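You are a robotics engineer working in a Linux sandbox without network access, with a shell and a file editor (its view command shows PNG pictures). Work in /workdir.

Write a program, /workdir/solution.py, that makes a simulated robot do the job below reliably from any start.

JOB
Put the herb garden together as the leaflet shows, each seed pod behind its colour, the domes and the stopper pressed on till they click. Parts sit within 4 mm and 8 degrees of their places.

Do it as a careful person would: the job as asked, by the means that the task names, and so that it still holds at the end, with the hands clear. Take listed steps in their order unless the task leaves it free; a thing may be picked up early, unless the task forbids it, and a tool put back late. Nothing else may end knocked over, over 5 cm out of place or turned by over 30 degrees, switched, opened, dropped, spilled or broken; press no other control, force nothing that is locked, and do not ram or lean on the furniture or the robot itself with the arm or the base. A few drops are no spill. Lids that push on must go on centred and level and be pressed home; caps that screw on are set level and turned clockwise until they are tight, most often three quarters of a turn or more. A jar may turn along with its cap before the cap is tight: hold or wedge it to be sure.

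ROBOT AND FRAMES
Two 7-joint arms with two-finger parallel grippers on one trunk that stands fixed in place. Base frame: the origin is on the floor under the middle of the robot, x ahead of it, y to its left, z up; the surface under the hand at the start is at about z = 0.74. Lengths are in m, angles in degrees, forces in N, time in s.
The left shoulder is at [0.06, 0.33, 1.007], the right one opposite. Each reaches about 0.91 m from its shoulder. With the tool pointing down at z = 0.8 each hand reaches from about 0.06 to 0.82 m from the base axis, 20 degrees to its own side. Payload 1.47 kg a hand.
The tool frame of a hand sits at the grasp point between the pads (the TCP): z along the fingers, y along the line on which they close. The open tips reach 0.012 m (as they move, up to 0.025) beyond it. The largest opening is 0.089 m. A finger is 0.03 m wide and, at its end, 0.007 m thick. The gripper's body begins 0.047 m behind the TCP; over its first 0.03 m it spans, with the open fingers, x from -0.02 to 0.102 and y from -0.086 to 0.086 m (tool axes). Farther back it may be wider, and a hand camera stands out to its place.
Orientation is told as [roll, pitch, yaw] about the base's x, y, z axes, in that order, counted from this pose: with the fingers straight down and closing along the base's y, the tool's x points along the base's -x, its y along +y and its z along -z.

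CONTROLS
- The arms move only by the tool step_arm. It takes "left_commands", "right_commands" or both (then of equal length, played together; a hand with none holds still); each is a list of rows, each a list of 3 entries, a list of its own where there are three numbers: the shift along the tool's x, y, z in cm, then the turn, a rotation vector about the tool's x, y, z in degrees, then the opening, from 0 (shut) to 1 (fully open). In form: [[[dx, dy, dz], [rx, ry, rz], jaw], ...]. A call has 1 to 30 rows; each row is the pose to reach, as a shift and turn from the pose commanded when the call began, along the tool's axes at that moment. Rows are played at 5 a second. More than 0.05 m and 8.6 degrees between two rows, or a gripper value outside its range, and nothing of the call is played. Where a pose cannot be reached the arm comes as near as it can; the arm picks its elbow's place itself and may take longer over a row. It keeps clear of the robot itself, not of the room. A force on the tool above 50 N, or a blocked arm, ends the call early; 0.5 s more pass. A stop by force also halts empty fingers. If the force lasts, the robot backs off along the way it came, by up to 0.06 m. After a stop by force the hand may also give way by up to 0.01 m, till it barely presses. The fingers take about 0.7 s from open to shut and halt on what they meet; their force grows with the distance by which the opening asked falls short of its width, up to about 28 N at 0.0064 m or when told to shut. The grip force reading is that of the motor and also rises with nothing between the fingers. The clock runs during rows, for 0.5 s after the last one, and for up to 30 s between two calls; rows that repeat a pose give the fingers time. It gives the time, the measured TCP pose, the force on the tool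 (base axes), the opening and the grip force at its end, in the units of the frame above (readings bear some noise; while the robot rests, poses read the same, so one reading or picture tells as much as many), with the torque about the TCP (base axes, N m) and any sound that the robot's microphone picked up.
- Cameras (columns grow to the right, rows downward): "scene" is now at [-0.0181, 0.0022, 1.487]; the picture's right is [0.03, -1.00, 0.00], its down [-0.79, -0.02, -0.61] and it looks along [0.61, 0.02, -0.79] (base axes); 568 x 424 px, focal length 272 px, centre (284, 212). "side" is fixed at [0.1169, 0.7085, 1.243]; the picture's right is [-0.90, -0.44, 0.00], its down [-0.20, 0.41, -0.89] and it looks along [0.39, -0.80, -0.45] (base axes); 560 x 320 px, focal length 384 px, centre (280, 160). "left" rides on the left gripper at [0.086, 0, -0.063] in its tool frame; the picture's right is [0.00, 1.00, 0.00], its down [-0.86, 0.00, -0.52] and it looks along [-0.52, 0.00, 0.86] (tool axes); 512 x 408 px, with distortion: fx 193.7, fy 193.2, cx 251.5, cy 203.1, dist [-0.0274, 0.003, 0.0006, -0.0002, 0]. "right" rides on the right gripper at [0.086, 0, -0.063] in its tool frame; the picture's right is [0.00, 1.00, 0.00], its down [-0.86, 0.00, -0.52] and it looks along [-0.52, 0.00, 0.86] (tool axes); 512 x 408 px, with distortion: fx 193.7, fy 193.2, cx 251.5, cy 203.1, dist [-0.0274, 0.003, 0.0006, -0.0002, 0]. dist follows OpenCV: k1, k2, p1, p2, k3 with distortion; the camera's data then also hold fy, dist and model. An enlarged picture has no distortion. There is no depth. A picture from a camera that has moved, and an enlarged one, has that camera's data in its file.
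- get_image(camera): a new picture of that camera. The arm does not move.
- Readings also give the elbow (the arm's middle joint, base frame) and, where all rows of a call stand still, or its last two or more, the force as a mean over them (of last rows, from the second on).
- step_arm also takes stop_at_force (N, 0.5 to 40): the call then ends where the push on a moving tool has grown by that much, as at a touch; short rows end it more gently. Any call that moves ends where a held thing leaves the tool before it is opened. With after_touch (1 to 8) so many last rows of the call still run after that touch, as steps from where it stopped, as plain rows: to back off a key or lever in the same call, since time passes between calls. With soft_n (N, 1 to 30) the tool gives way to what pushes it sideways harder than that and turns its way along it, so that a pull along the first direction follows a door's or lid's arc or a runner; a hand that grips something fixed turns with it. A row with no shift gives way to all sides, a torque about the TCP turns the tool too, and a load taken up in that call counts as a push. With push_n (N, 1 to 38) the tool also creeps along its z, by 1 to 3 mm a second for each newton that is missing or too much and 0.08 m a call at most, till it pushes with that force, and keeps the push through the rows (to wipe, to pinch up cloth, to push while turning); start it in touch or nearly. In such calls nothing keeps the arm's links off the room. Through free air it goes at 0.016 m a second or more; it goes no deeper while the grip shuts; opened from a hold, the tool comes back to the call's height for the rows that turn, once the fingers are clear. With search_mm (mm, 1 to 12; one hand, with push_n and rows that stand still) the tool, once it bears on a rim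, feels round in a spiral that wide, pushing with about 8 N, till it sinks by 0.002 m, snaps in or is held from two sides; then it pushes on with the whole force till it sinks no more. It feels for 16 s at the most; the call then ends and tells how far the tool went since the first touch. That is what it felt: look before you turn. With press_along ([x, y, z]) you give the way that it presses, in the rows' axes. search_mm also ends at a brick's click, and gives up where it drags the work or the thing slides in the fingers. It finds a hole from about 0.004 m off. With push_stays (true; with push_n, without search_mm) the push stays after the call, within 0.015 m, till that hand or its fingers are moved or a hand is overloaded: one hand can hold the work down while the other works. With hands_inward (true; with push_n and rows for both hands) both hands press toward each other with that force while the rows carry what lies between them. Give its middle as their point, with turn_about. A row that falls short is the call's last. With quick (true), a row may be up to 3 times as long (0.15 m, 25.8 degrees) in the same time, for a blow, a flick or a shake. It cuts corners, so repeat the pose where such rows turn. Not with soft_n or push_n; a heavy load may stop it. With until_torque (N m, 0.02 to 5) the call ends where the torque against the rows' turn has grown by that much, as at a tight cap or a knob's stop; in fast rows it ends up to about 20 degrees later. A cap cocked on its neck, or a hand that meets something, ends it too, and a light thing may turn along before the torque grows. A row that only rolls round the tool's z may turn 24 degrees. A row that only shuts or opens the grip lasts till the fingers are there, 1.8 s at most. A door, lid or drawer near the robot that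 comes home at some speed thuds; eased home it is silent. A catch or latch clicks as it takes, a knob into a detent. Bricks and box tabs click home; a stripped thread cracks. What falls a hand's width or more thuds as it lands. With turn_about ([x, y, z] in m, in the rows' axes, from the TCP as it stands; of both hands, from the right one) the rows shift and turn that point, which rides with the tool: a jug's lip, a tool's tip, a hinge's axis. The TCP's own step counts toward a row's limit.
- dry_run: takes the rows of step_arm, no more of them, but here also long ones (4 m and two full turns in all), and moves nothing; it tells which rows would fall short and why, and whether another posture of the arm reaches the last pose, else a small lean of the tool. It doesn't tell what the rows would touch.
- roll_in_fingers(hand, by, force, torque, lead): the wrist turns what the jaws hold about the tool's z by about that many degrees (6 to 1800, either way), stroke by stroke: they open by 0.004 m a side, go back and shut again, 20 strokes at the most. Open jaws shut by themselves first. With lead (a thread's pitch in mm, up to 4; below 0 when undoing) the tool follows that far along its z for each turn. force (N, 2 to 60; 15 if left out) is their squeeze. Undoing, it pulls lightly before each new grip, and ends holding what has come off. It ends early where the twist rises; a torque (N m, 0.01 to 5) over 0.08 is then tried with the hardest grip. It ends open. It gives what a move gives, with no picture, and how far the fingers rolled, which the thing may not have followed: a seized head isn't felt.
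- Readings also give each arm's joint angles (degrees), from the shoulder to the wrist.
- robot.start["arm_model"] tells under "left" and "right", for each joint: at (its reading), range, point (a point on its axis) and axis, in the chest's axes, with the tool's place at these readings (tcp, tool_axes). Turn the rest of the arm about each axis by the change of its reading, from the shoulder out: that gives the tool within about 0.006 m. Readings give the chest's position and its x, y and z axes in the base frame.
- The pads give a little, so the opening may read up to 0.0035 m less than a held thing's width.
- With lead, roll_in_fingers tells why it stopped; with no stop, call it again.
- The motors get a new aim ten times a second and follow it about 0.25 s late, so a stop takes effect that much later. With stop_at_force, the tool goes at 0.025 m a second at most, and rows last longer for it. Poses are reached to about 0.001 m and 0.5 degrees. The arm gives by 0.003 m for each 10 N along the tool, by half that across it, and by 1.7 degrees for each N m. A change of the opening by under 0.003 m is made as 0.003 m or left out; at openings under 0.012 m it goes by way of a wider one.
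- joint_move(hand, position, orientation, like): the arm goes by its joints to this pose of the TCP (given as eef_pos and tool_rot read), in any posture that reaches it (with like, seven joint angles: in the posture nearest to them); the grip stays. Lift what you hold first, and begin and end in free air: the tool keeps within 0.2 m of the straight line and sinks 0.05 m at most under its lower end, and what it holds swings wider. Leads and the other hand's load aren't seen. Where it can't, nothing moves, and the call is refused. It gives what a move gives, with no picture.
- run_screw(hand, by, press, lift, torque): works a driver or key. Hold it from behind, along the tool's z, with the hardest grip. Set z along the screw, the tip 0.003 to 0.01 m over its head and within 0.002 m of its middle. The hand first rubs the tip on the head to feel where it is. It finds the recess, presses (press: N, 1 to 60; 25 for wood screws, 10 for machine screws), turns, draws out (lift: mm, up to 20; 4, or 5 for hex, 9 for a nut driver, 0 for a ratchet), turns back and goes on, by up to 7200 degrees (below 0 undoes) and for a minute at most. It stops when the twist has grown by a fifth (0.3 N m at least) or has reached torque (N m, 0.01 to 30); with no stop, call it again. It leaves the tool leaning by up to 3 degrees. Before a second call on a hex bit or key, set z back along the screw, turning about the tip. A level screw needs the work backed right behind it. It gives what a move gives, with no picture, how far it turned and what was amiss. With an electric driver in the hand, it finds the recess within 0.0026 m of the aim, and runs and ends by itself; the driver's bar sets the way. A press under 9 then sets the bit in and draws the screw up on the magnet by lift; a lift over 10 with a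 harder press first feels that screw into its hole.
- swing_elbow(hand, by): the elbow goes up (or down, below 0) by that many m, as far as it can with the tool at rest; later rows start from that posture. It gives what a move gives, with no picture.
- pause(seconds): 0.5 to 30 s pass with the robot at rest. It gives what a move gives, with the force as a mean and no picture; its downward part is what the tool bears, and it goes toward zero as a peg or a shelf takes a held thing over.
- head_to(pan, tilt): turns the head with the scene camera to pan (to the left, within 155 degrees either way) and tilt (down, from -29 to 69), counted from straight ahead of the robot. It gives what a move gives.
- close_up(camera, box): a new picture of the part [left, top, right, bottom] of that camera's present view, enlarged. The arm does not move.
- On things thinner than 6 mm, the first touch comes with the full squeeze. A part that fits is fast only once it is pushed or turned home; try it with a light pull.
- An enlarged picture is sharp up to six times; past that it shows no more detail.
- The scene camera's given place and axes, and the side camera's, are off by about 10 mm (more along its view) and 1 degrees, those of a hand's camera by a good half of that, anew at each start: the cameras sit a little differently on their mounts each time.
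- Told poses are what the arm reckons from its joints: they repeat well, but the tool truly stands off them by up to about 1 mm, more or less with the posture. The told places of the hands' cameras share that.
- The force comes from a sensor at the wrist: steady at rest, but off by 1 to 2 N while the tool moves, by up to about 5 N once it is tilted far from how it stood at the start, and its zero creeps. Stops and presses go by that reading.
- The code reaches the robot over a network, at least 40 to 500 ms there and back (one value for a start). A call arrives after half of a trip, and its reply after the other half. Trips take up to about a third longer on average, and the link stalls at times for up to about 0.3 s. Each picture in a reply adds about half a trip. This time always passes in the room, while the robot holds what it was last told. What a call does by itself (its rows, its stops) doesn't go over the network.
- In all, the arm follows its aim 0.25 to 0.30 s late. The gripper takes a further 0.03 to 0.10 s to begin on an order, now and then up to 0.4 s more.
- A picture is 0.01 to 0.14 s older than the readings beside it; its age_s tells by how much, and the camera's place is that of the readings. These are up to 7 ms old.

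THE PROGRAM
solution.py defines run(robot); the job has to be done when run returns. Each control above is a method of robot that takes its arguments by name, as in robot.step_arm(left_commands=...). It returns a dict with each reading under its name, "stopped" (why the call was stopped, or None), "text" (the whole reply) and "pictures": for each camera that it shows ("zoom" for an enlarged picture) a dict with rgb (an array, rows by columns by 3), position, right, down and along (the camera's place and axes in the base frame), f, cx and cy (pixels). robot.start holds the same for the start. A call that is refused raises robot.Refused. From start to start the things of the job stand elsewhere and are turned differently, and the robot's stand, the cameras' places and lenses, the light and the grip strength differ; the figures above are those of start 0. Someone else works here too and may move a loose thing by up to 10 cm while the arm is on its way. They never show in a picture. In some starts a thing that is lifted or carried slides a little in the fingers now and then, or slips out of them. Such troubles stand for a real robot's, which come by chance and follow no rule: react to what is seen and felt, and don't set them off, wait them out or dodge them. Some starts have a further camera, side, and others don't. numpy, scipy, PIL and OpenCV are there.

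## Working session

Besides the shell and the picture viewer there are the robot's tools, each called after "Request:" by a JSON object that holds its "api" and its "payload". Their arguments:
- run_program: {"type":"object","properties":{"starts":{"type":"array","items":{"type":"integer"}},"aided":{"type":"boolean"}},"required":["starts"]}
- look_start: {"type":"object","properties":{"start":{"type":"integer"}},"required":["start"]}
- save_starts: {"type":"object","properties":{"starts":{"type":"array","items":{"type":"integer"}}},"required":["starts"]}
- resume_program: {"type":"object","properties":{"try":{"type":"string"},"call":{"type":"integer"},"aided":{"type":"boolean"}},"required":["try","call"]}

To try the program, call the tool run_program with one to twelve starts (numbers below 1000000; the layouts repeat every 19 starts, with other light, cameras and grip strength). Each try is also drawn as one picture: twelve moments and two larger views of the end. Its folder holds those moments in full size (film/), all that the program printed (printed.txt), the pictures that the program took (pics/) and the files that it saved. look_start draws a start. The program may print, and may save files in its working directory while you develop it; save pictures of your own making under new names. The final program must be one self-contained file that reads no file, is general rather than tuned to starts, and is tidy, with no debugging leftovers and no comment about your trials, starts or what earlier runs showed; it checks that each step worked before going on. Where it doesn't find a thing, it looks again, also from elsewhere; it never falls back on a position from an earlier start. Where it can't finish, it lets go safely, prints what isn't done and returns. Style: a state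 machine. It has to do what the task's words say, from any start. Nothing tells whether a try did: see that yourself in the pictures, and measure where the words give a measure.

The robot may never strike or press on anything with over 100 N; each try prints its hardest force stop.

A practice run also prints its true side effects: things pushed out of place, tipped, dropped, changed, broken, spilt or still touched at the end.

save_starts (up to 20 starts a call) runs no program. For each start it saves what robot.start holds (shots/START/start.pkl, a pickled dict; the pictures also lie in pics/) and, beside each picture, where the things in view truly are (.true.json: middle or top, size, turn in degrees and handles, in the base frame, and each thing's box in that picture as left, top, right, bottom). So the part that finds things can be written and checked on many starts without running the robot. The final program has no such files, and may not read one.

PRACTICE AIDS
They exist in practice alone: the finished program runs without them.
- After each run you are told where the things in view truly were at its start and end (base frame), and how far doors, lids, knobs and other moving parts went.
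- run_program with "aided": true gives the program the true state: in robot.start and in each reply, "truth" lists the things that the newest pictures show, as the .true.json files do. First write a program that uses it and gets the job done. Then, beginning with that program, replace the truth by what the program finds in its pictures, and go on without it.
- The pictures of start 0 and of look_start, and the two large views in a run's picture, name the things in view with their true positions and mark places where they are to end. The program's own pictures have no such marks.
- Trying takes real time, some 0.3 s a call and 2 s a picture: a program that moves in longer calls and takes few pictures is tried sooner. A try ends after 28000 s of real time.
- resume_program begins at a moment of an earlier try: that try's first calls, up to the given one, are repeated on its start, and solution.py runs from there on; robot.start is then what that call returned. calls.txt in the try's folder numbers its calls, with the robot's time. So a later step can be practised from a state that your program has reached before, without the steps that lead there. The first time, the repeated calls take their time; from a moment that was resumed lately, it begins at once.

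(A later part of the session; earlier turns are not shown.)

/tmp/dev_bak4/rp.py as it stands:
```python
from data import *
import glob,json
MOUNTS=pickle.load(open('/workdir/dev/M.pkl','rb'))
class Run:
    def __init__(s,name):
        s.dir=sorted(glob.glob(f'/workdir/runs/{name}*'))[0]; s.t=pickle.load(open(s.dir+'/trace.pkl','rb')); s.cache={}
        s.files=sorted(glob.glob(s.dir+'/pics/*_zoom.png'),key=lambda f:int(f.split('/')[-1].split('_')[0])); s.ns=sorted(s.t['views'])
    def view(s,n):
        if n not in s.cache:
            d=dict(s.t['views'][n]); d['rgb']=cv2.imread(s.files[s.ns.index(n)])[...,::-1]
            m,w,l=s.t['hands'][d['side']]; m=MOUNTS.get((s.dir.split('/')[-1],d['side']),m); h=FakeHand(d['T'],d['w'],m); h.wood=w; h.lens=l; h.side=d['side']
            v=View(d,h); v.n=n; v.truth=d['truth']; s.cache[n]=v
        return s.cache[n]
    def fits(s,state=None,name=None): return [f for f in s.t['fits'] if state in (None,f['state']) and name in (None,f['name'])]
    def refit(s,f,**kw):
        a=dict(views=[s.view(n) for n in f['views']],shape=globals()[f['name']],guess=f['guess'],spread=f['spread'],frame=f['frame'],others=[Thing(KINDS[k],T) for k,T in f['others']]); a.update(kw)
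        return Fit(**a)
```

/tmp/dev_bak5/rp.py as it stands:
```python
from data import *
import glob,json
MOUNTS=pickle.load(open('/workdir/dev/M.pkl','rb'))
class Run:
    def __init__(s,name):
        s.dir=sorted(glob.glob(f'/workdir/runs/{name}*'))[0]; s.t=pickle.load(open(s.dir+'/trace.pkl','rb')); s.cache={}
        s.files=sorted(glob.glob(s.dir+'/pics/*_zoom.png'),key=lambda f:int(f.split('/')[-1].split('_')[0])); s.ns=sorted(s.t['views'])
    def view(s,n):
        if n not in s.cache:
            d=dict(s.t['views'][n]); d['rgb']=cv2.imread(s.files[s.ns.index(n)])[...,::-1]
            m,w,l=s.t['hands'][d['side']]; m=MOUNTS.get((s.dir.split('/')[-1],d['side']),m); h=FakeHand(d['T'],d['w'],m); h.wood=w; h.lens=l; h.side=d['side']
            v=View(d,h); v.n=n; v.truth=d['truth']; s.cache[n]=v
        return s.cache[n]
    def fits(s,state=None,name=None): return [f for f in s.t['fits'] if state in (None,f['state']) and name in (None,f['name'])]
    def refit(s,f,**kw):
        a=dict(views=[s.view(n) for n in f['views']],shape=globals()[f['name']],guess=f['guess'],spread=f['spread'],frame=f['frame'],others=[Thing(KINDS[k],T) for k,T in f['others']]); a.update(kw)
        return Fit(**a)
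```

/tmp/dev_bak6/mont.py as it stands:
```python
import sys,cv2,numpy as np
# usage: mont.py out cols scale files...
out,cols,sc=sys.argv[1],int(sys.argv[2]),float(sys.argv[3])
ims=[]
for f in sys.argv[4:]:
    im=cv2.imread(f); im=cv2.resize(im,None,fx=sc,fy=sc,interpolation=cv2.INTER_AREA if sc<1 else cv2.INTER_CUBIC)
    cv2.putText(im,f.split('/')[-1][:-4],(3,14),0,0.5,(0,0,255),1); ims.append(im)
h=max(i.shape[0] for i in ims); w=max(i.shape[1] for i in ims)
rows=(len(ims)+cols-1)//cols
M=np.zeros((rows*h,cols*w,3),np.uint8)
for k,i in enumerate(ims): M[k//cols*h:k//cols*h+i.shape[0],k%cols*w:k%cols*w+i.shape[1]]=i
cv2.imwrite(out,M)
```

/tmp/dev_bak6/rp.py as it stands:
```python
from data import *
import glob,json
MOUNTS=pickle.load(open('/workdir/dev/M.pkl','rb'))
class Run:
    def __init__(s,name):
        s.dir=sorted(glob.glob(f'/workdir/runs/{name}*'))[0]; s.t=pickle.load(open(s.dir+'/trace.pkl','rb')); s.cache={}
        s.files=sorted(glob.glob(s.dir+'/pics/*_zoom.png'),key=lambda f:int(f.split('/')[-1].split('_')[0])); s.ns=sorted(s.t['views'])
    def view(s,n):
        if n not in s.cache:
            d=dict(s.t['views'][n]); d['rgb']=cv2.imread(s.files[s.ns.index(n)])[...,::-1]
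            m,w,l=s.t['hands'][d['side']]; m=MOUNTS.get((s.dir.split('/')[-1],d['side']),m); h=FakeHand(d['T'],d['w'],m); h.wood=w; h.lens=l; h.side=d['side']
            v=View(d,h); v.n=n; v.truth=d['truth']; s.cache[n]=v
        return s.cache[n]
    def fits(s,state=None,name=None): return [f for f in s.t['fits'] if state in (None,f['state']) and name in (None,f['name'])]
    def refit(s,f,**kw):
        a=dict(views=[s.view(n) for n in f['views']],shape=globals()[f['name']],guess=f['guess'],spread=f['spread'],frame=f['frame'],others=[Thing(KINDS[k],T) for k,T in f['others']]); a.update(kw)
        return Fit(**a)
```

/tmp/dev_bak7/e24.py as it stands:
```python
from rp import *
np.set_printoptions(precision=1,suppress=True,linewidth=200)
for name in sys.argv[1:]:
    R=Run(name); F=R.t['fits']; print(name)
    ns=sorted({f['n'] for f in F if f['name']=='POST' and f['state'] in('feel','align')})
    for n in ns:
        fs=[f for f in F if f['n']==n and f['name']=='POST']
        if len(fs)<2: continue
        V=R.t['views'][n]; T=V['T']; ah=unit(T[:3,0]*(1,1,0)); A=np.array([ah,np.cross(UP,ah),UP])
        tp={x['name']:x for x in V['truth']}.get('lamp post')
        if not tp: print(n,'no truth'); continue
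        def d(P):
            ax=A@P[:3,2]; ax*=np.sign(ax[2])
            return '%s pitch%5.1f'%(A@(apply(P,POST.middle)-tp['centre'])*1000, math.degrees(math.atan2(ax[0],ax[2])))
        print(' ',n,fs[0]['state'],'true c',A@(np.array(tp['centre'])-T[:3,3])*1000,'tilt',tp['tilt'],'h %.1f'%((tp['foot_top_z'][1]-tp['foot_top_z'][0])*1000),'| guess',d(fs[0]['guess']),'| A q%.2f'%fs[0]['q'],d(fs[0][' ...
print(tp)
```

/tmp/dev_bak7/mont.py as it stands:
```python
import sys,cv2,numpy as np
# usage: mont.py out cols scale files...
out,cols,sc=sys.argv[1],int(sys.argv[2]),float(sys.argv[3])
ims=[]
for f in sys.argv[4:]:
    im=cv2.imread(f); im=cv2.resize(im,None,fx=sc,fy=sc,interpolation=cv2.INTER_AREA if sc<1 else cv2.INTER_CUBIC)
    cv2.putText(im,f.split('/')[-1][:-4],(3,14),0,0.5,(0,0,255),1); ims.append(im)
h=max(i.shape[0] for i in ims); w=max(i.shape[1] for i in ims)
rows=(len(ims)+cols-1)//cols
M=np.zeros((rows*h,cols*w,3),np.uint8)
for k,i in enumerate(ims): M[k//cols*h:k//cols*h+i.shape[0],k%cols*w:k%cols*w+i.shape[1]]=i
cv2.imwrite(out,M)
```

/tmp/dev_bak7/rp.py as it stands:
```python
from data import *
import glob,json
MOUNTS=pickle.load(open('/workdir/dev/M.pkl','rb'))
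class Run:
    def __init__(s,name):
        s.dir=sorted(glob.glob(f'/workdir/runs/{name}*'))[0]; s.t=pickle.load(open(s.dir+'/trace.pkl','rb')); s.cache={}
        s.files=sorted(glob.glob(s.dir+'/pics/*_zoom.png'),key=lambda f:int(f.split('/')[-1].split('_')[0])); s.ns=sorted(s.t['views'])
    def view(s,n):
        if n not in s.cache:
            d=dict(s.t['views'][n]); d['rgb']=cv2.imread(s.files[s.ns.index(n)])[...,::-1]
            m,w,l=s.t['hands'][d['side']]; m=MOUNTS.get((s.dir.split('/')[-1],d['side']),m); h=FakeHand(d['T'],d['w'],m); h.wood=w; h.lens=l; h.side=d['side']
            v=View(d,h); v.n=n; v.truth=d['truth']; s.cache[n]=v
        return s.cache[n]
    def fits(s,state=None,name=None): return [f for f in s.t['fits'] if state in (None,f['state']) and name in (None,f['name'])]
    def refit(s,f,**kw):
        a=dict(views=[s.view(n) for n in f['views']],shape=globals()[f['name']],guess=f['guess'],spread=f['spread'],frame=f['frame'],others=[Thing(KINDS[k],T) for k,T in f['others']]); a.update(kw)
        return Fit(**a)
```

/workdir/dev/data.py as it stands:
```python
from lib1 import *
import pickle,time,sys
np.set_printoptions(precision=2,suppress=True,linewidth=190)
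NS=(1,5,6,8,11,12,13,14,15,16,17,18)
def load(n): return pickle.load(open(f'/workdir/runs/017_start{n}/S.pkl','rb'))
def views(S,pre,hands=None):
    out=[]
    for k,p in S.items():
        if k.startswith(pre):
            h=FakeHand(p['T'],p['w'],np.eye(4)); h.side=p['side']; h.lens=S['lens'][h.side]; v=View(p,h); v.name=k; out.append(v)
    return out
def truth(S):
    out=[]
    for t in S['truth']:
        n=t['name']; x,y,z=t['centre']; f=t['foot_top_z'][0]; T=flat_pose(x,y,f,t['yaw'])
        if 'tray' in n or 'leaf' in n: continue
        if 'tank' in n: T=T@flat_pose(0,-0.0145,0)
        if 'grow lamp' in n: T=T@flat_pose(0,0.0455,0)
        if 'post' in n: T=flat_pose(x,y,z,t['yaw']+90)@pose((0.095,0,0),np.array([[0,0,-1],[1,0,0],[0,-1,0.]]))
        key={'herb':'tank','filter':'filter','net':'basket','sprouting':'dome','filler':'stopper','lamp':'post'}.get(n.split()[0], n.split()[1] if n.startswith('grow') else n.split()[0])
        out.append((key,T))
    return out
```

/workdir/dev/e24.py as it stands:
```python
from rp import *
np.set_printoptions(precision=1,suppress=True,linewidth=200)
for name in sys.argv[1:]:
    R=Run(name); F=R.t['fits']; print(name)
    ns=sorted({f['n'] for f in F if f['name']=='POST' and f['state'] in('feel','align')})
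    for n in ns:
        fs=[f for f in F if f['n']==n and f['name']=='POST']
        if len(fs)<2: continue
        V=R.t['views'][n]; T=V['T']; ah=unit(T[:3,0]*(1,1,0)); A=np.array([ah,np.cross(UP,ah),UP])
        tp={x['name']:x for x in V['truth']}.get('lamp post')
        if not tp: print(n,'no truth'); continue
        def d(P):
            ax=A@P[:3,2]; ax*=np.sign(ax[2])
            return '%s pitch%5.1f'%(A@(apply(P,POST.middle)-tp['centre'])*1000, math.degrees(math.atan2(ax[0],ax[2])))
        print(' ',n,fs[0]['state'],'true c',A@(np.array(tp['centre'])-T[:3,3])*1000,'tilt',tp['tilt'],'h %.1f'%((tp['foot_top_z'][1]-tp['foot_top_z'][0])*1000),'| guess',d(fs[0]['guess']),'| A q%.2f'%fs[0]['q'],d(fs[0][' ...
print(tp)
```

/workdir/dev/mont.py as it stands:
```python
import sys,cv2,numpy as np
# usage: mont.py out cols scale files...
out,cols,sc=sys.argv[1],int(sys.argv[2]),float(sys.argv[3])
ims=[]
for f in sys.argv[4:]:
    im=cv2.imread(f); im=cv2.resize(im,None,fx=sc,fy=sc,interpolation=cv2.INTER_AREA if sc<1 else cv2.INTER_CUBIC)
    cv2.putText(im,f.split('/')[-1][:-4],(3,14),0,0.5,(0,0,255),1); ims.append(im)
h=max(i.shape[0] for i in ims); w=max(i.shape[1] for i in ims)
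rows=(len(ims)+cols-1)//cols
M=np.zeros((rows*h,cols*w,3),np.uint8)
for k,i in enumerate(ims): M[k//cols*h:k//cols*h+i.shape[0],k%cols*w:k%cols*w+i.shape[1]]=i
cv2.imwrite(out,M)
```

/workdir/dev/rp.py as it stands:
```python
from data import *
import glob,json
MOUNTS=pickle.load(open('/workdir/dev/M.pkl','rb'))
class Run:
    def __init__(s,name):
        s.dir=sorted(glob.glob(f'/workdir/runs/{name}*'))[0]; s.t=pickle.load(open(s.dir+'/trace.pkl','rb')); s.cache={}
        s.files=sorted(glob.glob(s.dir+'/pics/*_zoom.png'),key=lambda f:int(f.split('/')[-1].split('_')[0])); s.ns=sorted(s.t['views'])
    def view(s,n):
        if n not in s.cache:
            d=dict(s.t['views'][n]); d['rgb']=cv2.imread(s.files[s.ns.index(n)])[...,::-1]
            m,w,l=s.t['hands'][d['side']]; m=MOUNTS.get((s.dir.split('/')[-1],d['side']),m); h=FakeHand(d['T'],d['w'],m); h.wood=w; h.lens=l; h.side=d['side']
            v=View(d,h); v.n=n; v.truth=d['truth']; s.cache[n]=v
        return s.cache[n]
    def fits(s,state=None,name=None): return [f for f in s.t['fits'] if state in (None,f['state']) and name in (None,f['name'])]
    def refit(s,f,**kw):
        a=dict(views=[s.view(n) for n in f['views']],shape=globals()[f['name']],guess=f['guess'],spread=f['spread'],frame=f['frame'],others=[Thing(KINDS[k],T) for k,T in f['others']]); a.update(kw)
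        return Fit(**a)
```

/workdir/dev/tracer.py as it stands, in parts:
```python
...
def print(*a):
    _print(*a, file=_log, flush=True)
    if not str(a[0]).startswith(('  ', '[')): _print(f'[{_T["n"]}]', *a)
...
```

```bash
cd /workdir/runs; awk '/== post/{f=1} f' 035_start38/log.txt | grep -v "survey \|calibrate" | cut -c1-170 | head -90
```

```text
  == post right at [ 480.4  -484.08  752.  ] heading 179 lean 35
    397 approach POST    q0.59 n161 d[ 3.57  1.6   0.    0.    0.   -0.05]
    397 approach POST    q0.77 n167 d[ 4.55  1.32  0.94 -5.18 -2.57 -0.05]
    397 approach POST    q0.47 n157 d[4.87 5.24 0.   0.   0.   0.2 ]
    399 grasp    lower False -> 0.0 F[-0.3  0.4  0. ]
    400 grasp    POST    q0.67 n158 d[ 0.98 -0.25  0.    0.    0.    0.31]
    400 grasp    POST    q0.68 n160 d[ 0.77 -0.24  0.59 -0.31  0.07  0.29]
    400 grasp    POST    q0.41 n148 d[0.01 3.32 0.   0.   0.   0.3 ]
    402 grasp    lift True dF[-0.2  0.  -0.7]
    call 402 width 24.3
refused joint_move it found no way there; nothing moved
    call 406 place heading 180 lean -55 [ 28.  10.  -2. 119. -92.  21. -72.]
    407 feel     POST    q0.66 n106 d[ 0.   -0.37  0.19 -0.15 -0.    0.01]
    407 feel     POST    q0.69 n109 d[ 0.   -0.2  -3.4  -0.38 -1.53  0.18]
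    407 feel     TANK    q0.82 n109 d[ 0.12  2.19  0.    0.   -0.    0.39]
    409 feel     lower False -> 0.1 F[-0.4 -0.5 -1. ]
post: the part does not meet the rim of its place
[410 771s cpu104] recover
    call 412 place heading 180 lean -55 [ 28.  10.  -1. 119. -92.  21. -72.]
    413 feel     POST    q0.61 n105 d[-0.    0.01  0.3  -0.03  0.    0.  ]
    413 feel     POST    q0.68 n106 d[ 0.    0.03  1.75 -0.08 -1.68  0.23]
    413 feel     TANK    q0.83 n109 d[-0.02  2.19  0.    0.    0.    0.35]
    415 feel     lower False -> -0.3 F[-0.5 -0.5 -1.2]
post: the part does not meet the rim of its place
[416 780s cpu105] recover
[416 780s cpu105] put_aside
    420 put_aside lower True -> 11.9 F[-0.5 -0.7  0.3]
[422 794s cpu105] survey
    stock tank[590 -71 775]t0 lamp[ 541 -392  761]t0 post[484 184 752]t90 ['basil', 'chive', 'thyme']
[448 834s cpu113] choose
  == post left at [484. 184. 752.] heading -151 lean 45
    451 approach POST    q0.50 n162 d[-1.97 -0.65  0.   -0.    0.    0.25]
    451 approach POST    q0.82 n159 d[-3.6  -1.24 -7.28 -0.21  1.28  0.41]
    451 approach POST    q0.46 n158 d[-2.08  3.12  0.    0.    0.    0.4 ]
    453 grasp    lower True -> 2.8 F[ 0.3 -0.3  0.6]
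post: the fingers met something on their way down
[453 851s cpu114] recover
[470 880s cpu145] choose
post: no hand can take the part to its place
[470 880s cpu150] recover
[472 913s cpu150] survey
    stock tank[590 -71 775]t0 lamp[ 541 -392  761]t0 post[466 175 752]t90 ['basil', 'chive', 'thyme']
[510 975s cpu177] choose
  == post left at [465.5  174.69 752.  ] heading -151 lean 45
    515 approach POST    q0.58 n160 d[ 0.31 -0.68  0.    0.    0.    0.13]
    515 approach POST    q0.88 n159 d[-3.   -2.07 -7.5   0.53  1.62  0.2 ]
    515 approach POST    q0.52 n154 d[ 2.51  4.56 -0.   -0.   -0.    0.2 ]
    517 grasp    lower True -> 3.3 F[ 0.4 -0.8  0.8]
post: the fingers met something on their way down
[517 1016s cpu178] recover
[535 1046s cpu207] choose
  == post left at [465.61 173.92 752.4 ] heading -151 lean 45
    538 approach POST    q0.57 n160 d[ 0.22  0.5  -0.   -0.    0.    0.13]
    538 approach POST    q0.91 n158 d[-3.35 -0.95 -7.87  0.2   1.36  0.21]
    538 approach POST    q0.51 n155 d[ 2.37  5.64  0.    0.   -0.    0.21]
    540 grasp    lower True -> 3.5 F[ 0.4 -0.3  0.5]
post: the fingers met something on their way down
[540 1083s cpu208] recover
[542 1086s cpu208] survey
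    stock tank[590 -71 775]t0 lamp[ 541 -392  761]t0 post[462 173 745]t91 ['basil', 'chive', 'thyme']
[580 1147s cpu220] choose
post: no hand can take the part to its place
[580 1147s cpu225] recover
[580 1147s cpu225] survey
    stock tank[590 -71 775]t0 lamp[ 541 -392  761]t0 post[466 175 752]t90 ['basil', 'chive', 'thyme']
[618 1222s cpu251] choose
  == post left at [465.56 174.68 752.  ] heading -151 lean 45
    621 approach POST    q0.59 n160 d[ 0.15 -0.74  0.    0.    0.    0.11]
    621 approach POST    q0.88 n159 d[-3.16 -2.16 -7.29  0.71  1.46  0.21]
    621 approach POST    q0.51 n155 d[2.36 4.41 0.   0.   0.   0.21]
    623 grasp    lower True -> 3.2 F[ 0.6 -0.3  0.9]
post: the fingers met something on their way down
[623 1259s cpu252] recover
[625 1262s cpu252] survey
    stock tank[590 -71 775]t0 lamp[ 541 -392  761]t0 post[462 173 745]t91 ['basil', 'chive', 'thyme']
[663 1320s cpu262] choose
post: no hand can take the part to its place
[663 1320s cpu268] recover
[663 1320s cpu268] survey
    stock tank[590 -71 775]t0 lamp[ 541 -392  761]t0 post[466 175 752]t90 ['basil', 'chive', 'thyme']
[701 1394s cpu292] choose
  == post left at [465.68 174.8  752.  ] heading -151 lean 45
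    704 approach POST    q0.58 n160 d[ 0.01 -0.74  0.    0.    0.    0.16]
    704 approach POST    q0.87 n159 d[-3.14 -2.04 -7.21  0.65  1.7   0.24]
    704 approach POST    q0.52 n155 d[ 2.19  4.47  0.   -0.    0.    0.26]
    706 grasp    lower True -> 3.0 F[ 0.3 -0.5  0.7]
post: the fingers met something on their way down
[706 1430s cpu293] recover
[708 1433s cpu293] survey
    stock tank[590 -71 775]t0 lamp[ 541 -392  761]t0 post[463 173 745]t91 ['basil', 'chive', 'thyme']
```

```bash
cd /workdir/runs; grep "stock\|POST" 035_start38/log.txt | head -8 | cut -c1-400; ls 035_start38/*.jpg | wc -l; cd ../dev; python - <<'EOF'
from rp import *
R=Run('035_start38'); print([(n,R.t['views'][n]['state']) for n in R.ns[:60]])
ns=[n for n in R.ns if R.t['views'][n]['state']=='survey'][:4]
ims=[R.view(n).image[...,::-1].astype('u1') for n in ns]+[cv2.imread(R.dir+f) for f in ('/f397_approach.jpg','/f407_feel.jpg')]
ims=[cv2.resize(i,(490,392)) for i in ims]
cv2.imwrite('/tmp/m.jpg',np.vstack([np.hstack(ims[:3]),np.hstack(ims[3:])]))
EOF
```

```text
    stock tank[583 -72 775]t0 deck[520 191 760]t0 lamp[ 541 -392  761]t0 post[ 480 -484  752]t90 filter[624 330 770]t0 basket[549 325 766]t0 basket[473 321 766]t0 basket[397 316 766]t0 basil[ 389 -400  772]t0 chive[ 390 -275  772]t0 thyme[ 389 -337  772]t0 stopper[ 458 -429  755]t0 dome[ 634 -274  761]t0 dome[ 556 -273  762]t0 dome[ 467 -273  761]t0 ['basil', 'chive', 'thyme']
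    178 survey   POST    q0.56 n113 d[-0.03 -0.16 -0.05  0.    0.   -0.08]
    stock tank[586 -72 775]t0 lamp[ 541 -392  761]t0 post[ 480 -484  752]t90 basket[549 325 766]t0 basket[473 321 766]t0 basket[397 316 766]t0 basil[ 389 -400  772]t0 chive[ 390 -275  772]t0 thyme[ 389 -337  772]t0 stopper[ 458 -429  755]t0 dome[ 634 -274  761]t0 dome[ 556 -273  762]t0 dome[ 467 -273  761]t0 ['basil', 'chive', 'thyme']
    397 approach POST    q0.59 n161 d[ 3.57  1.6   0.    0.    0.   -0.05]
    397 approach POST    q0.77 n167 d[ 4.55  1.32  0.94 -5.18 -2.57 -0.05]
    397 approach POST    q0.47 n157 d[4.87 5.24 0.   0.   0.   0.2 ]
    400 grasp    POST    q0.67 n158 d[ 0.98 -0.25  0.    0.    0.    0.31]
    400 grasp    POST    q0.68 n160 d[ 0.77 -0.24  0.59 -0.31  0.07  0.29]
113
[(5, 'calibrate'), (8, 'calibrate'), (11, 'calibrate'), (15, 'calibrate'), (18, 'calibrate'), (22, 'calibrate'), (26, 'calibrate'), (32, 'calibrate'), (35, 'calibrate'), (38, 'calibrate'), (42, 'calibrate'), (45, 'calibrate'), (48, 'calibrate'), (51, 'calibrate'), (54, 'calibrate'), (57, 'calibrate'), (60, 'calibrate'), (64, 'calibrate'), (68, 'calibrate'), (71, 'calibrate'), (74, 'calibrate'), (77, 'calibrate'), (80, 'calibrate'), (84, 'calibrate'), (88, 'calibrate'), (92, 'calibrate'), (96, 'calibrate'), (100, 'survey'), (103, 'survey'), (108, 'survey'), (111, 'survey'), (114, 'approach'), (117, 'grasp'), (124, 'align'), (127, 'align'), (134, 'check'), (142, 'check'), (145, 'approach'), (148, 'grasp'), (154, 'align'), (157, 'align'), (164, 'check'), (167, 'survey'), (170, 'survey'), (175, 'survey'), (178, 'survey'), (183, 'approach'), (186, 'grasp'), (192, 'align'), (195, 'align'), (200, 'check'), (203, 'approach'), (206, 'grasp'), (212, 'align'), (215, 'align'), (220, 'check'), (223, 'approach'),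 (226, 'grasp'), (232, 'align'), (235, 'align')]
```

View /tmp/m.jpg

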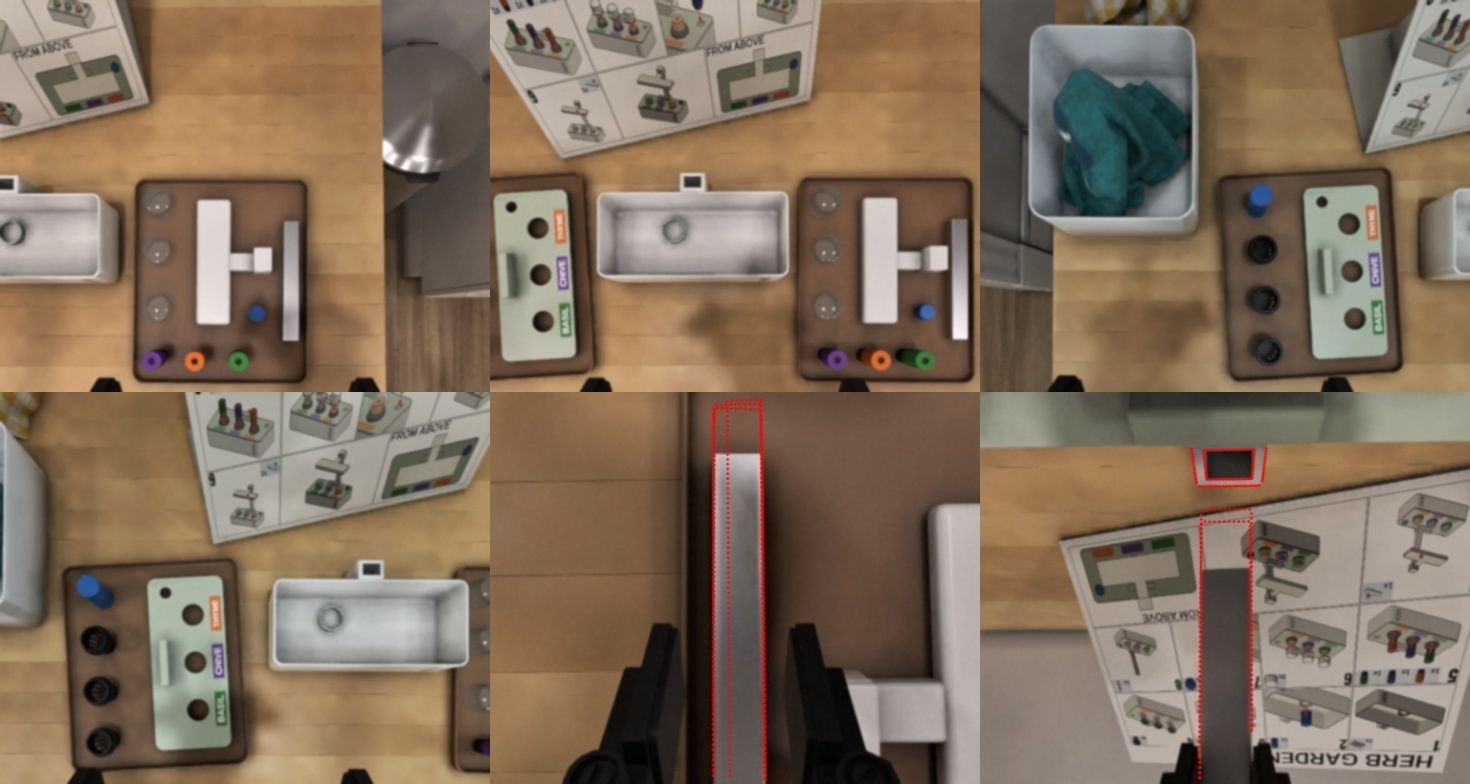

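```bash
cd /workdir/dev; python - <<'EOF'
from rp import *
R=Run('035_start38')
for n in (397,407,451,515,704):
    print(n,[x for x in R.t['views'][n]['truth'] if 'post' in x['name']])
EOF
awk '/^\[708 /{f=1} f' ../runs/035_start38/log.txt | grep -v "survey \|calibrate" | cut -c1-150 | head -75; python mont.py /tmp/m.jpg 3 0.9 ../runs/035_start38/f451_approach.jpg ../runs/035_start38/f515_approach.jpg ../runs/035_start38/f704_approach.jpg
```

```text
397 [{'name': 'lamp post', 'centre': [0.509, -0.483, 0.752], 'size': [0.024, 0.016, 0.19], 'yaw': -91.0, 'tilt': 90, 'foot_top_z': [0.744, 0.76]}]
407 [{'name': 'lamp post', 'centre': [0.651, -0.072, 0.963], 'size': [0.024, 0.016, 0.19], 'yaw': -85.0, 'tilt': 177, 'foot_top_z': [0.868, 1.058]}]
451 [{'name': 'lamp post', 'centre': [0.465, 0.175, 0.752], 'size': [0.024, 0.016, 0.19], 'yaw': 119.0, 'tilt': 90, 'foot_top_z': [0.744, 0.76]}]
515 [{'name': 'lamp post', 'centre': [0.465, 0.175, 0.752], 'size': [0.024, 0.016, 0.19], 'yaw': 119.0, 'tilt': 90, 'foot_top_z': [0.744, 0.76]}]
704 [{'name': 'lamp post', 'centre': [0.465, 0.175, 0.752], 'size': [0.024, 0.016, 0.19], 'yaw': 119.0, 'tilt': 90, 'foot_top_z': [0.744, 0.76]}]
[708 1433s cpu293] survey
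    stock tank[590 -71 775]t0 lamp[ 541 -392  761]t0 post[463 173 745]t91 ['basil', 'chive', 'thyme']
[746 1494s cpu305] choose
post: no hand can take the part to its place
[746 1494s cpu311] recover
[746 1494s cpu311] survey
    stock tank[590 -71 775]t0 lamp[ 541 -392  761]t0 post[466 175 752]t90 ['basil', 'chive', 'thyme']
[784 1568s cpu335] choose
  == post left at [465.57 174.62 752.  ] heading -151 lean 45
    787 approach POST    q0.60 n160 d[ 0.12 -0.41  0.    0.    0.    0.19]
    787 approach POST    q0.87 n159 d[-2.84 -1.69 -6.74  0.51  1.48  0.28]
    787 approach POST    q0.51 n155 d[2.32 4.78 0.   0.   0.   0.31]
    789 grasp    lower True -> 2.3 F[ 0.3 -1.   1.3]
    790 grasp    POST    q0.78 n156 d[-1.49 -0.5   0.    0.    0.   -0.11]
    790 grasp    POST    q0.87 n156 d[ 0.23  0.39  1.68 -0.92 -0.2   0.05]
    790 grasp    POST    q0.45 n150 d[5.64 0.12 0.   0.   0.   0.08]
    792 grasp    lift True dF[ 0.7  0.4 -1.4]
    call 792 width 24.3
    call 796 place heading 180 lean -45 [  45.   23.   -5.   98.  -51.   33. -102.]
    797 feel     POST    q0.48 n112 d[ 0.    0.95  1.73  0.19  0.   -0.04]
    797 feel     POST    q0.59 n109 d[ 0.    0.35  4.97  0.61 -1.55 -0.87]
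    797 feel     TANK    q0.77 n93 d[0.79 1.08 0.   0.   0.   0.14]
    799 feel     lower True -> 12.4 F[ 1.  -0.8  0.9]
    802 align    POST    q0.56 n110 d[ 0.   -0.14 -0.39  0.22  0.    0.  ]
    802 align    POST    q0.61 n111 d[ 0.   -0.45 -0.22  0.47 -0.08 -0.14]
    802 align    TANK    q0.72 n98 d[ 1.29  1.03  0.   -0.    0.    0.33]
    805 align    POST    q0.76 n129 d[ 0.    0.12 -0.21 -0.06  0.   -0.07]
    805 align    POST    q0.79 n129 d[ 0.    0.44 -0.51 -0.31  0.16 -0.53]
    805 align    TANK    q0.73 n195 d[1.34 1.28 0.   0.   0.   0.3 ]
    807 insert   lower True -> 43.1 F[ 0.8 -1.1  0.8]
    809 insert   press 5 idle[ 1.2 -0.5 -0.1] moved[-0.1 -0.3 -0.4] F[ 1.3 -2.6  0.1]
    810 insert   lift True dF[-0.5 -0.1 -0.5]
post: the part does not go in
[810 1638s cpu337] recover
    call 813 place heading -180 lean -46 [ 45.  24.  -5.  98. -55.  33. -98.]
    814 feel     POST    q0.61 n111 d[ 0.   -0.2   0.55  0.13  0.   -0.01]
    814 feel     POST    q0.65 n108 d[ 0.   -0.34  4.73 -0.09 -2.19 -0.32]
    814 feel     TANK    q0.82 n93 d[-0.55  0.67  0.    0.    0.    0.27]
    816 feel     lower True -> 15.0 F[ 1.  -0.4  0.8]
    819 align    POST    q0.63 n112 d[ 0.   -0.34 -0.09 -0.03  0.   -0.01]
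    819 align    POST    q0.63 n111 d[ 0.   -0.39  0.12 -0.07 -0.12 -0.53]
    819 align    TANK    q0.71 n95 d[-0.59  0.73  0.    0.    0.    0.27]
    822 align    POST    q0.69 n129 d[ 0.    0.31 -0.23 -0.11  0.   -0.05]
    822 align    POST    q0.75 n128 d[ 0.    1.25  0.57 -0.76 -0.41 -0.03]
    822 align    TANK    q0.79 n198 d[-0.36  0.8  -0.    0.   -0.    0.53]
    824 insert   lower True -> 38.0 F[ 1.  -1.  -0.3]
    826 insert   press 5 idle[ 0.7 -0.7 -0.3] moved[-0.1 -0.1 -5. ] F[ 0.6 -0.8  2.3]
    827 insert   lower True -> 31.4 F[ 1.7 -1.1  1.3]
    829 insert   press 5 idle[ 0.7 -0.7 -0.3] moved[ 0.3  0.1 -1. ] F[ 0.3 -0.8  0. ]
    830 insert   lift True dF[0.  0.2 0.4]
post: the part does not go in
[830 1670s cpu338] recover
    call 833 place heading -179 lean -46 [ 44.  24.  -4.  98. -56.  34. -97.]
    834 feel     POST    q0.61 n112 d[ 0.   -0.24 -0.23 -0.03  0.    0.01]
    834 feel     POST    q0.61 n109 d[ 0.   -0.17  3.82 -0.38 -2.13  0.18]
    834 feel     TANK    q0.79 n95 d[-0.73  0.2   0.    0.    0.   -0.  ]
    836 feel     lower True -> 14.4 F[ 1.  -0.4  1.1]
    839 align    POST    q0.63 n112 d[ 0.   -0.28  0.16 -0.08  0.    0.02]
    839 align    POST    q0.63 n112 d[ 0.   -0.17 -0.19 -0.14  0.19  0.33]
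    839 align    TANK    q0.70 n95 d[-0.27  0.26 -0.    0.    0.   -0.02]
    842 align    POST    q0.72 n130 d[ 0.    0.45 -0.33 -0.06  0.   -0.  ]
    842 align    POST    q0.83 n129 d[ 0.   -2.61 -0.48  1.41  0.08 -1.02]
    842 align    TANK    q0.81 n197 d[0.07 0.17 0.   0.   0.   0.01]
    844 align    POST    q0.68 n126 d[-0.    0.2  -0.45 -0.15 -0.    0.02]
    844 align    POST    q0.80 n126 d[ 0.   -2.23  0.19  0.93 -0.33 -0.7 ]
    844 align    TANK    q0.74 n323 d[-0.17  0.2   0.    0.    0.    0.17]
    846 align    POST    q0.70 n127 d[ 0.    0.22 -0.12 -0.16  0.    0.05]
    846 align    POST    q0.78 n126 d[ 0.    1.33  0.64 -0.78 -0.39  0.99]
    846 align    TANK    q0.76 n425 d[-0.45  0.22  0.    0.    0.    0.09]
    848 insert   lower True -> 43.7 F[ 1.3 -0.4  0.1]
    850 insert   press 5 idle[ 0.6 -0.6 -0.3] moved[  0.4   0.2 -11.9] F[ 2.2 -1.1  1.3]
    851 insert   lower True -> 31.4 F[ 2.7 -1.4  0.5]
    853 insert   press 5 idle[ 0.6 -0.6 -0.3] moved[-0.4 -0.8 -0.5] F[ 1.1 -0.9  0.1]
    854 insert   lift True dF[ 0.7 -0.1  0.2]
post: the part does not go in
```

View /tmp/m.jpg

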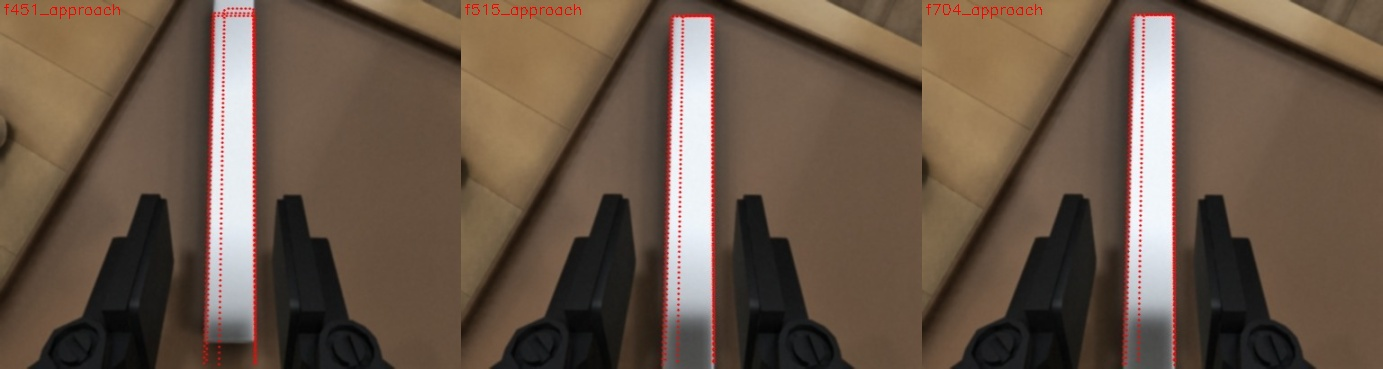

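```bash
cd /workdir/dev; awk '/== post/{f=1} f' ../runs/035_start48/log.txt | grep -v "survey \|calibrate" | cut -c1-130 | head -112; python e24.py 035_start48 | cut -c1-120
```

```text
  == post right at [ 521.91 -498.08  752.  ] heading -179 lean 40
    425 approach POST    q0.66 n164 d[-1.13  1.03  0.   -0.    0.    0.31]
    425 approach POST    q0.95 n162 d[ 0.13  0.91  4.66 -0.33 -1.64  0.19]
    425 approach POST    q0.57 n157 d[ 2.89 -2.51  0.   -0.    0.    0.09]
    427 grasp    lower False -> 0.1 F[ 0.3 -0.5  1.1]
    428 grasp    POST    q0.85 n156 d[ 0.08  0.14  0.    0.    0.   -0.  ]
    428 grasp    POST    q0.90 n156 d[-1.37  0.03 -1.19 -0.14 -0.42  0.03]
    428 grasp    POST    q0.46 n155 d[-0.16  3.19  0.    0.    0.    0.09]
    430 grasp    lift True dF[-0.3  0.1 -0.9]
    call 430 width 24.2
    call 433 place heading -80 lean -50 [ 13.  12.   2. 112.  56.  66.  66.]
    434 feel     POST    q0.60 n113 d[ 0.   -0.22 -1.64  0.12  0.    0.01]
    434 feel     POST    q0.63 n116 d[ 0.   -0.15 -4.73 -0.05  1.64  0.14]
    434 feel     TANK    q0.84 n100 d[0.31 1.75 0.   0.   0.   0.05]
    436 feel     lower True -> 22.0 F[1.  0.4 1.2]
    439 feel     POST    q0.54 n123 d[ 0.    0.68 -5.97 -0.14  0.    0.01]
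    439 feel     POST    q0.65 n124 d[ 0.    1.69 -5.13 -0.76 -0.38  0.49]
    439 feel     TANK    q0.79 n65 d[ 0.46  2.09 -0.    0.    0.   -0.04]
    441 feel     lower True -> 8.9 F[0.8 0.3 1.4]
    444 feel     POST    q0.68 n121 d[ 0.   -0.39 -1.41 -0.16  0.    0.01]
    444 feel     POST    q0.60 n120 d[-0.    0.43 -1.44 -0.59  0.02  0.52]
    444 feel     TANK    q0.77 n85 d[0.56 1.54 0.   0.   0.   0.05]
    446 feel     lower True -> 13.5 F[1.2 0.  1.5]
    449 align    POST    q0.65 n121 d[ 0.   -0.1  -1.39 -0.04  0.    0.02]
    449 align    POST    q0.67 n121 d[ 0.    0.77 -7.78 -0.08  4.26 -0.05]
    449 align    TANK    q0.74 n86 d[ 0.35  1.43  0.   -0.    0.    0.08]
    452 align    POST    q0.69 n116 d[0.   0.48 2.74 0.08 0.   0.  ]
    452 align    POST    q0.85 n119 d[ 0.    0.26 -0.44  0.03  1.48  0.15]
    452 align    TANK    q0.84 n222 d[0.36 1.82 0.   0.   0.   0.05]
    454 align    POST    q0.71 n120 d[ 0.   -0.06 -0.3   0.03  0.    0.02]
    454 align    POST    q0.82 n122 d[ 0.   -0.72 -3.74  0.15  1.64  0.03]
    454 align    TANK    q0.85 n376 d[ 0.29  1.92 -0.    0.    0.    0.11]
    456 align    POST    q0.73 n119 d[ 0.   -0.09  0.05  0.01  0.    0.01]
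    456 align    POST    q0.86 n124 d[ 0.   -0.75 -3.63  0.18  1.75 -0.08]
    456 align    TANK    q0.85 n531 d[0.26 2.01 0.   0.   0.   0.1 ]
    458 insert   lower True -> 35.0 F[ 1.3 -0.1  0.4]
    460 insert   press 5 idle[ 0.9 -0.1  0.1] moved[ 0.7 -0.3  0.1] F[ 1.  -0.4  2.8]
    461 insert   lift True dF[0.  0.3 0. ]
post: the part does not go in
[461 817s cpu112] recover
    call 464 place heading -80 lean -50 [ 12.  11.   3. 111.  56.  66.  67.]
    465 feel     POST    q0.63 n118 d[ 0.   -0.1  -0.4  -0.11  0.   -0.01]
    465 feel     POST    q0.67 n119 d[ 0.    0.01 -2.05 -0.25  0.79 -0.22]
    465 feel     TANK    q0.80 n100 d[-0.23 -0.68 -0.    0.    0.   -0.01]
    467 feel     lower True -> 15.6 F[0.8 0.  1.4]
    470 align    POST    q0.68 n119 d[ 0.   -0.05 -0.47 -0.12  0.    0.02]
    470 align    POST    q0.67 n123 d[ 0.    0.89 -9.69 -0.18  4.19  0.46]
    470 align    TANK    q0.79 n87 d[-0.4  -0.15  0.    0.    0.    0.06]
    473 align    POST    q0.74 n121 d[ 0.    0.03  0.7  -0.08  0.    0.03]
    473 align    POST    q0.85 n120 d[ 0.   -0.33 -1.12  0.12  0.84  0.1 ]
    473 align    TANK    q0.83 n206 d[-0.37 -0.31  0.    0.    0.    0.01]
    475 insert   lower True -> 33.9 F[ 0.  -0.1  1.1]
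    477 insert   press 5 idle[0.7 0.1 0.4] moved[ 0.2 -0.5 -1.1] F[1.6 0.6 0.3]
    478 insert   lower True -> 32.4 F[ 1.1 -0.2  0.3]
    480 insert   press 5 idle[0.7 0.1 0.4] moved[-0.3  0.4 -0.5] F[ 1.6 -0.4  0.6]
    482 insert   lift False dF[-1.8 -3.8 15.5]
    485 check    POST    q0.21 n126 d[-0.03 -0.26 32.38  0.74 -2.51  0.01]
    485 check    POST    q0.24 n139 d[-7.08 -2.12 19.19  0.68  3.41 -1.46]
post: the part is not in its place
[485 854s cpu114] recover
[487 858s cpu114] survey
    stock tank[524 -30 775]t0 lamp[ 550 -405  762]t0 post[ 604 -146  752]t90 ['basil', 'chive', 'thyme']
[513 897s cpu131] choose
  == post right at [ 603.99 -146.06  752.  ] heading 83 lean 45
    518 approach POST    q0.48 n118 d[ 1.06 -0.14 -0.    0.    0.   -1.02]
    518 approach POST    q0.49 n117 d[ 1.   -0.11  1.08 -0.86  0.22 -1.07]
    518 approach POST    q0.47 n118 d[ 4.4  -0.58  0.    0.    0.   -0.98]
    520 grasp    lower False -> -0.1 F[1.  0.7 0.8]
    521 grasp    POST    q0.42 n114 d[ 0.67 -0.1   0.    0.    0.   -1.33]
    521 grasp    POST    q0.42 n115 d[ 0.63 -0.1  -0.05  1.07  0.1  -1.27]
    521 grasp    POST    q0.37 n116 d[ 3.8  -0.59  0.    0.    0.   -1.27]
    523 grasp    lift True dF[-0.1  0.  -1. ]
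    call 523 width 25.4
    call 526 place heading -81 lean -45 [ 18.  10.   4. 112.  53.  58.  73.]
    527 feel     POST    q0.12 n110 d[ 0.    1.49  1.87  0.14  0.   -0.03]
    527 feel     POST    q0.49 n111 d[ 0.   -1.1   0.09  5.12  2.7   0.04]
    527 feel     TANK    q0.14 n92 d[-3.13 -2.24  0.    0.    0.    0.12]
post: the tank is not where it was
[527 938s cpu133] recover
    call 529 place heading -81 lean -42 [ 19.  13.   4. 107.  48.  62.  80.]
    530 feel     POST    q0.47 n108 d[0.   0.01 0.69 0.04 0.   0.  ]
    530 feel     POST    q0.48 n107 d[ 0.   -0.06  0.97  0.23  2.85 -0.33]
    530 feel     TANK    q0.23 n89 d[ 0.05  0.47  0.    0.    0.   -0.09]
post: the tank is not where it was
[530 942s cpu133] recover
[530 942s cpu133] put_aside
refused joint_move it found no way there; nothing moved
    535 put_aside lower True -> 12.5 F[1.3 0.6 0.7]
[537 959s cpu134] survey
    stock tank[524 -30 775]t0 lamp[ 550 -405  762]t0 post[436 216 752]t90 ['basil', 'chive', 'thyme']
[575 1016s cpu145] choose
  == post left at [436. 216. 752.] heading -111 lean 40
    578 approach POST    q0.56 n163 d[ 2.9  -3.99  0.   -0.    0.   -3.67]
    578 approach POST    q0.72 n162 d[ 2.51 -3.96 -2.92  3.72  0.76 -3.55]
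    578 approach POST    q0.52 n160 d[ 0.19 -1.11 -0.    0.    0.   -3.58]
    580 grasp    lower False -> -0.0 F[0.3 0.  1. ]
    581 grasp    POST    q0.66 n156 d[-0.04  0.66  0.    0.    0.   -0.26]
    581 grasp    POST    q0.77 n160 d[-2.22 -3.84 -2.45 -4.83  1.4   0.03]
    581 grasp    POST    q0.52 n157 d[-4.08 -0.8   0.    0.   -0.   -0.42]
    583 grasp    lift True dF[ 0.   0.1 -0.7]
    call 583 width 24.6
    call 586 place heading 99 lean -50 [ 13.  -0.   5. 127.  66.  48.  72.]
    587 feel     POST    q0.50 n116 d[ 0.   -0.27 -7.37 -0.21  0.   -0.01]
    587 feel     POST    q0.70 n108 d[ 0.   -0.5   1.71 -0.01 -4.84 -0.28]
    587 feel     TANK    q0.66 n166 d[ 0.21 -1.64  0.    0.    0.    0.26]
    589 feel     lower True -> 10.8 F[ 0.2 -0.2  1.3]
    592 align    POST    q0.53 n111 d[ 0.   -0.33 -2.91  0.03  0.   -0.  ]
    592 align    POST    q0.62 n111 d[ 0.   -0.55  2.42  0.18 -2.87  0.11]
    592 align    TANK    q0.64 n163 d[ 0.34 -0.86  0.    0.    0.    0.31]
    595 align    POST    q0.66 n112 d[ 0.   -0.07  2.36  0.13 -0.   -0.06]
    595 align    POST    q0.84 n112 d[ 0.   -1.49  0.98  0.88  0.73 -1.63]
    595 align    TANK    q0.65 n266 d[ 0.46 -2.08  0.    0.    0.   -0.06]
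035_start48
  434 feel true c [-31.6  -0.5 -42.4] tilt 178 h 190.0 | guess [5.4 0.9 4.4] pitch -0.2 | A q0.60 [5.4 0.8 2.7] pitch -0
  439 feel true c [-28.6   0.2 -48. ] tilt 174 h 191.0 | guess [ 2.4 -0.1 -0.5] pitch -0.1 | A q0.54 [ 2.4  0.5 -6.5] pi
  444 feel true c [-30.9  -0.3 -46.6] tilt 176 h 191.0 | guess [ 4.8  1.4 -0.7] pitch -0.1 | A q0.68 [ 4.8  0.9 -2.2] pi
  449 align true c [-30.8   0.3 -45.8] tilt 177 h 191.0 | guess [ 4.5  0.6 -1. ] pitch  0.2 | A q0.65 [ 4.5  0.5 -2.4] p
  452 align true c [-30.9  -0.  -45.9] tilt 177 h 190.0 | guess [ 4.5  0.8 -2.3] pitch  0.2 | A q0.69 [4.5 1.3 0.5] pitc
  454 align true c [-30.7  -0.1 -46.7] tilt 177 h 191.0 | guess [4.3 1.4 1.3] pitch  0.2 | A q0.71 [4.3 1.3 1. ] pitch  
  456 align true c [-30.8  -0.1 -46.7] tilt 177 h 191.0 | guess [4.4 1.3 1. ] pitch  0.2 | A q0.73 [4.4 1.2 1. ] pitch  
  465 feel true c [-30.6   0.4 -46.9] tilt 177 h 191.0 | guess [4.4 0.4 1.1] pitch -0.1 | A q0.63 [4.4 0.3 0.7] pitch -0
  470 align true c [-30.9  -0.5 -46.3] tilt 177 h 190.0 | guess [ 4.6  1.1 -0.5] pitch  0.2 | A q0.68 [ 4.6  1.  -1. ] p
  473 align true c [-31.    0.7 -46.4] tilt 177 h 191.0 | guess [ 4.8  0.5 -1. ] pitch -0.0 | A q0.74 [ 4.8  0.4 -0.3] p
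  527 feel true c [ 11.3  -0.3 -30.3] tilt 153 h 179.0 | guess [-36.4   4.4 -10.7] pitch -0.3 | A q0.12 [-36.4   6.   -8
  530 feel true c [ 12.8  -1.8 -29.5] tilt 151 h 173.0 | guess [-37.4   1.6 -11.8] pitch -0.1 | A q0.47 [-37.4   1.6 -11
  587 feel true c [-21.8   0.9 -39.4] tilt 3 h 191.0 | guess [-4.2 -0.1  1.9] pitch -0.0 | A q0.50 [-4.2 -0.4 -5.5] pitc
  592 align true c [-23.4   0.6 -39.2] tilt 2 h 191.0 | guess [-2.7  0.6 -0.6] pitch  0.0 | A q0.53 [-2.7  0.2 -3.5] pit
  595 align true c [-23.6   1.4 -39.4] tilt 2 h 191.0 | guess [-2.4 -0.6 -3.3] pitch  0.0 | A q0.66 [-2.4 -0.6 -0.9] pit
  597 align true c [-23.3   0.8 -39.3] tilt 1 h 190.0 | guess [-2.9 -0.6 -1. ] pitch  0.1 | A q0.72 [-2.9 -0.8 -7. ] pit
  606 feel true c [-24.    0.5 -39. ] tilt 1 h 190.0 | guess [-2.1 -0.5 -7.3] pitch  0.0 | A q0.63 [-2.1  0.  -0.6] pitc
  611 align true c [-23.3  -0.2 -39.1] tilt 1 h 190.0 | guess [-2.6  0.6 -0.3] pitch -0.2 | A q0.60 [-2.6  0.6 -0. ] pit
  614 align true c [-23.5  -0.1 -39.4] tilt 1 h 190.0 | guess [-2.7  0.2  0.4] pitch  0.1 | A q0.66 [-2.7  0.2  0. ] pit
  616 align true c [-23.5  -0.1 -39.4] tilt 1 h 190.0 | guess [-2.7  0.2  0. ] pitch  0.1 | A q0.67 [-2.7  0.1  0.1] pit
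  618 align true c [-23.4  -0.  -39.1] tilt 1 h 190.0 | guess [-2.7  0.  -0.2] pitch  0.1 | A q0.68 [-2.7  0.2 -0.2] pit
{'name': 'lamp post', 'centre': [0.514, 0.029, 0.91], 'size': [0.024, 0.016, 0.19], 'yaw': -172.0, 'tilt': 1, 'foot_top_
```

```bash
cd /workdir/dev; python - <<'EOF'
from rp import *
R=Run('035_start48')
for n in (473,485,490,518):
    if n in R.t['views']: print(n,[(x['name'][:12],x['centre'],x['tilt'],x['yaw']) for x in R.t['views'][n]['truth'] if 'post' in x['name'] or 'tank' in x['name']])
EOF
sed -n 476,490p ../runs/035_start48/calls.txt | cut -c1-260; python mont.py /tmp/m.jpg 3 0.9 ../runs/035_start48/f473_align.jpg ../runs/035_start48/f485_check.jpg ../runs/035_start48/f518_approach.jpg
```

```text
473 [('herb garden ', [0.531, -0.074, 0.775], 0, 10.0), ('lamp post', [0.521, -0.01, 0.911], 177, 10.0)]
485 [('herb garden ', [0.524, -0.03, 0.775], 0, 9.0), ('lamp post', [0.601, -0.155, 0.79], 63, -3.0)]
490 [('herb garden ', [0.524, -0.03, 0.775], 0, 9.0), ('lamp post', [0.601, -0.155, 0.79], 63, -3.0)]
518 [('herb garden ', [0.524, -0.03, 0.775], 0, 9.0), ('lamp post', [0.601, -0.155, 0.79], 63, -3.0)]
476 837.2 s step_arm
477 839.6 s step_arm
478 840.8 s step_arm
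479 843.6 s step_arm
480 845.9 s step_arm
481 847.9 s step_arm
482 850.2 s step_arm
483 852.1 s step_arm
484 853.9 s step_arm
485 854.1 s close_up
486 855.8 s step_arm
487 857.5 s step_arm
488 860.5 s joint_move
489 862.2 s step_arm
490 862.5 s close_up
```

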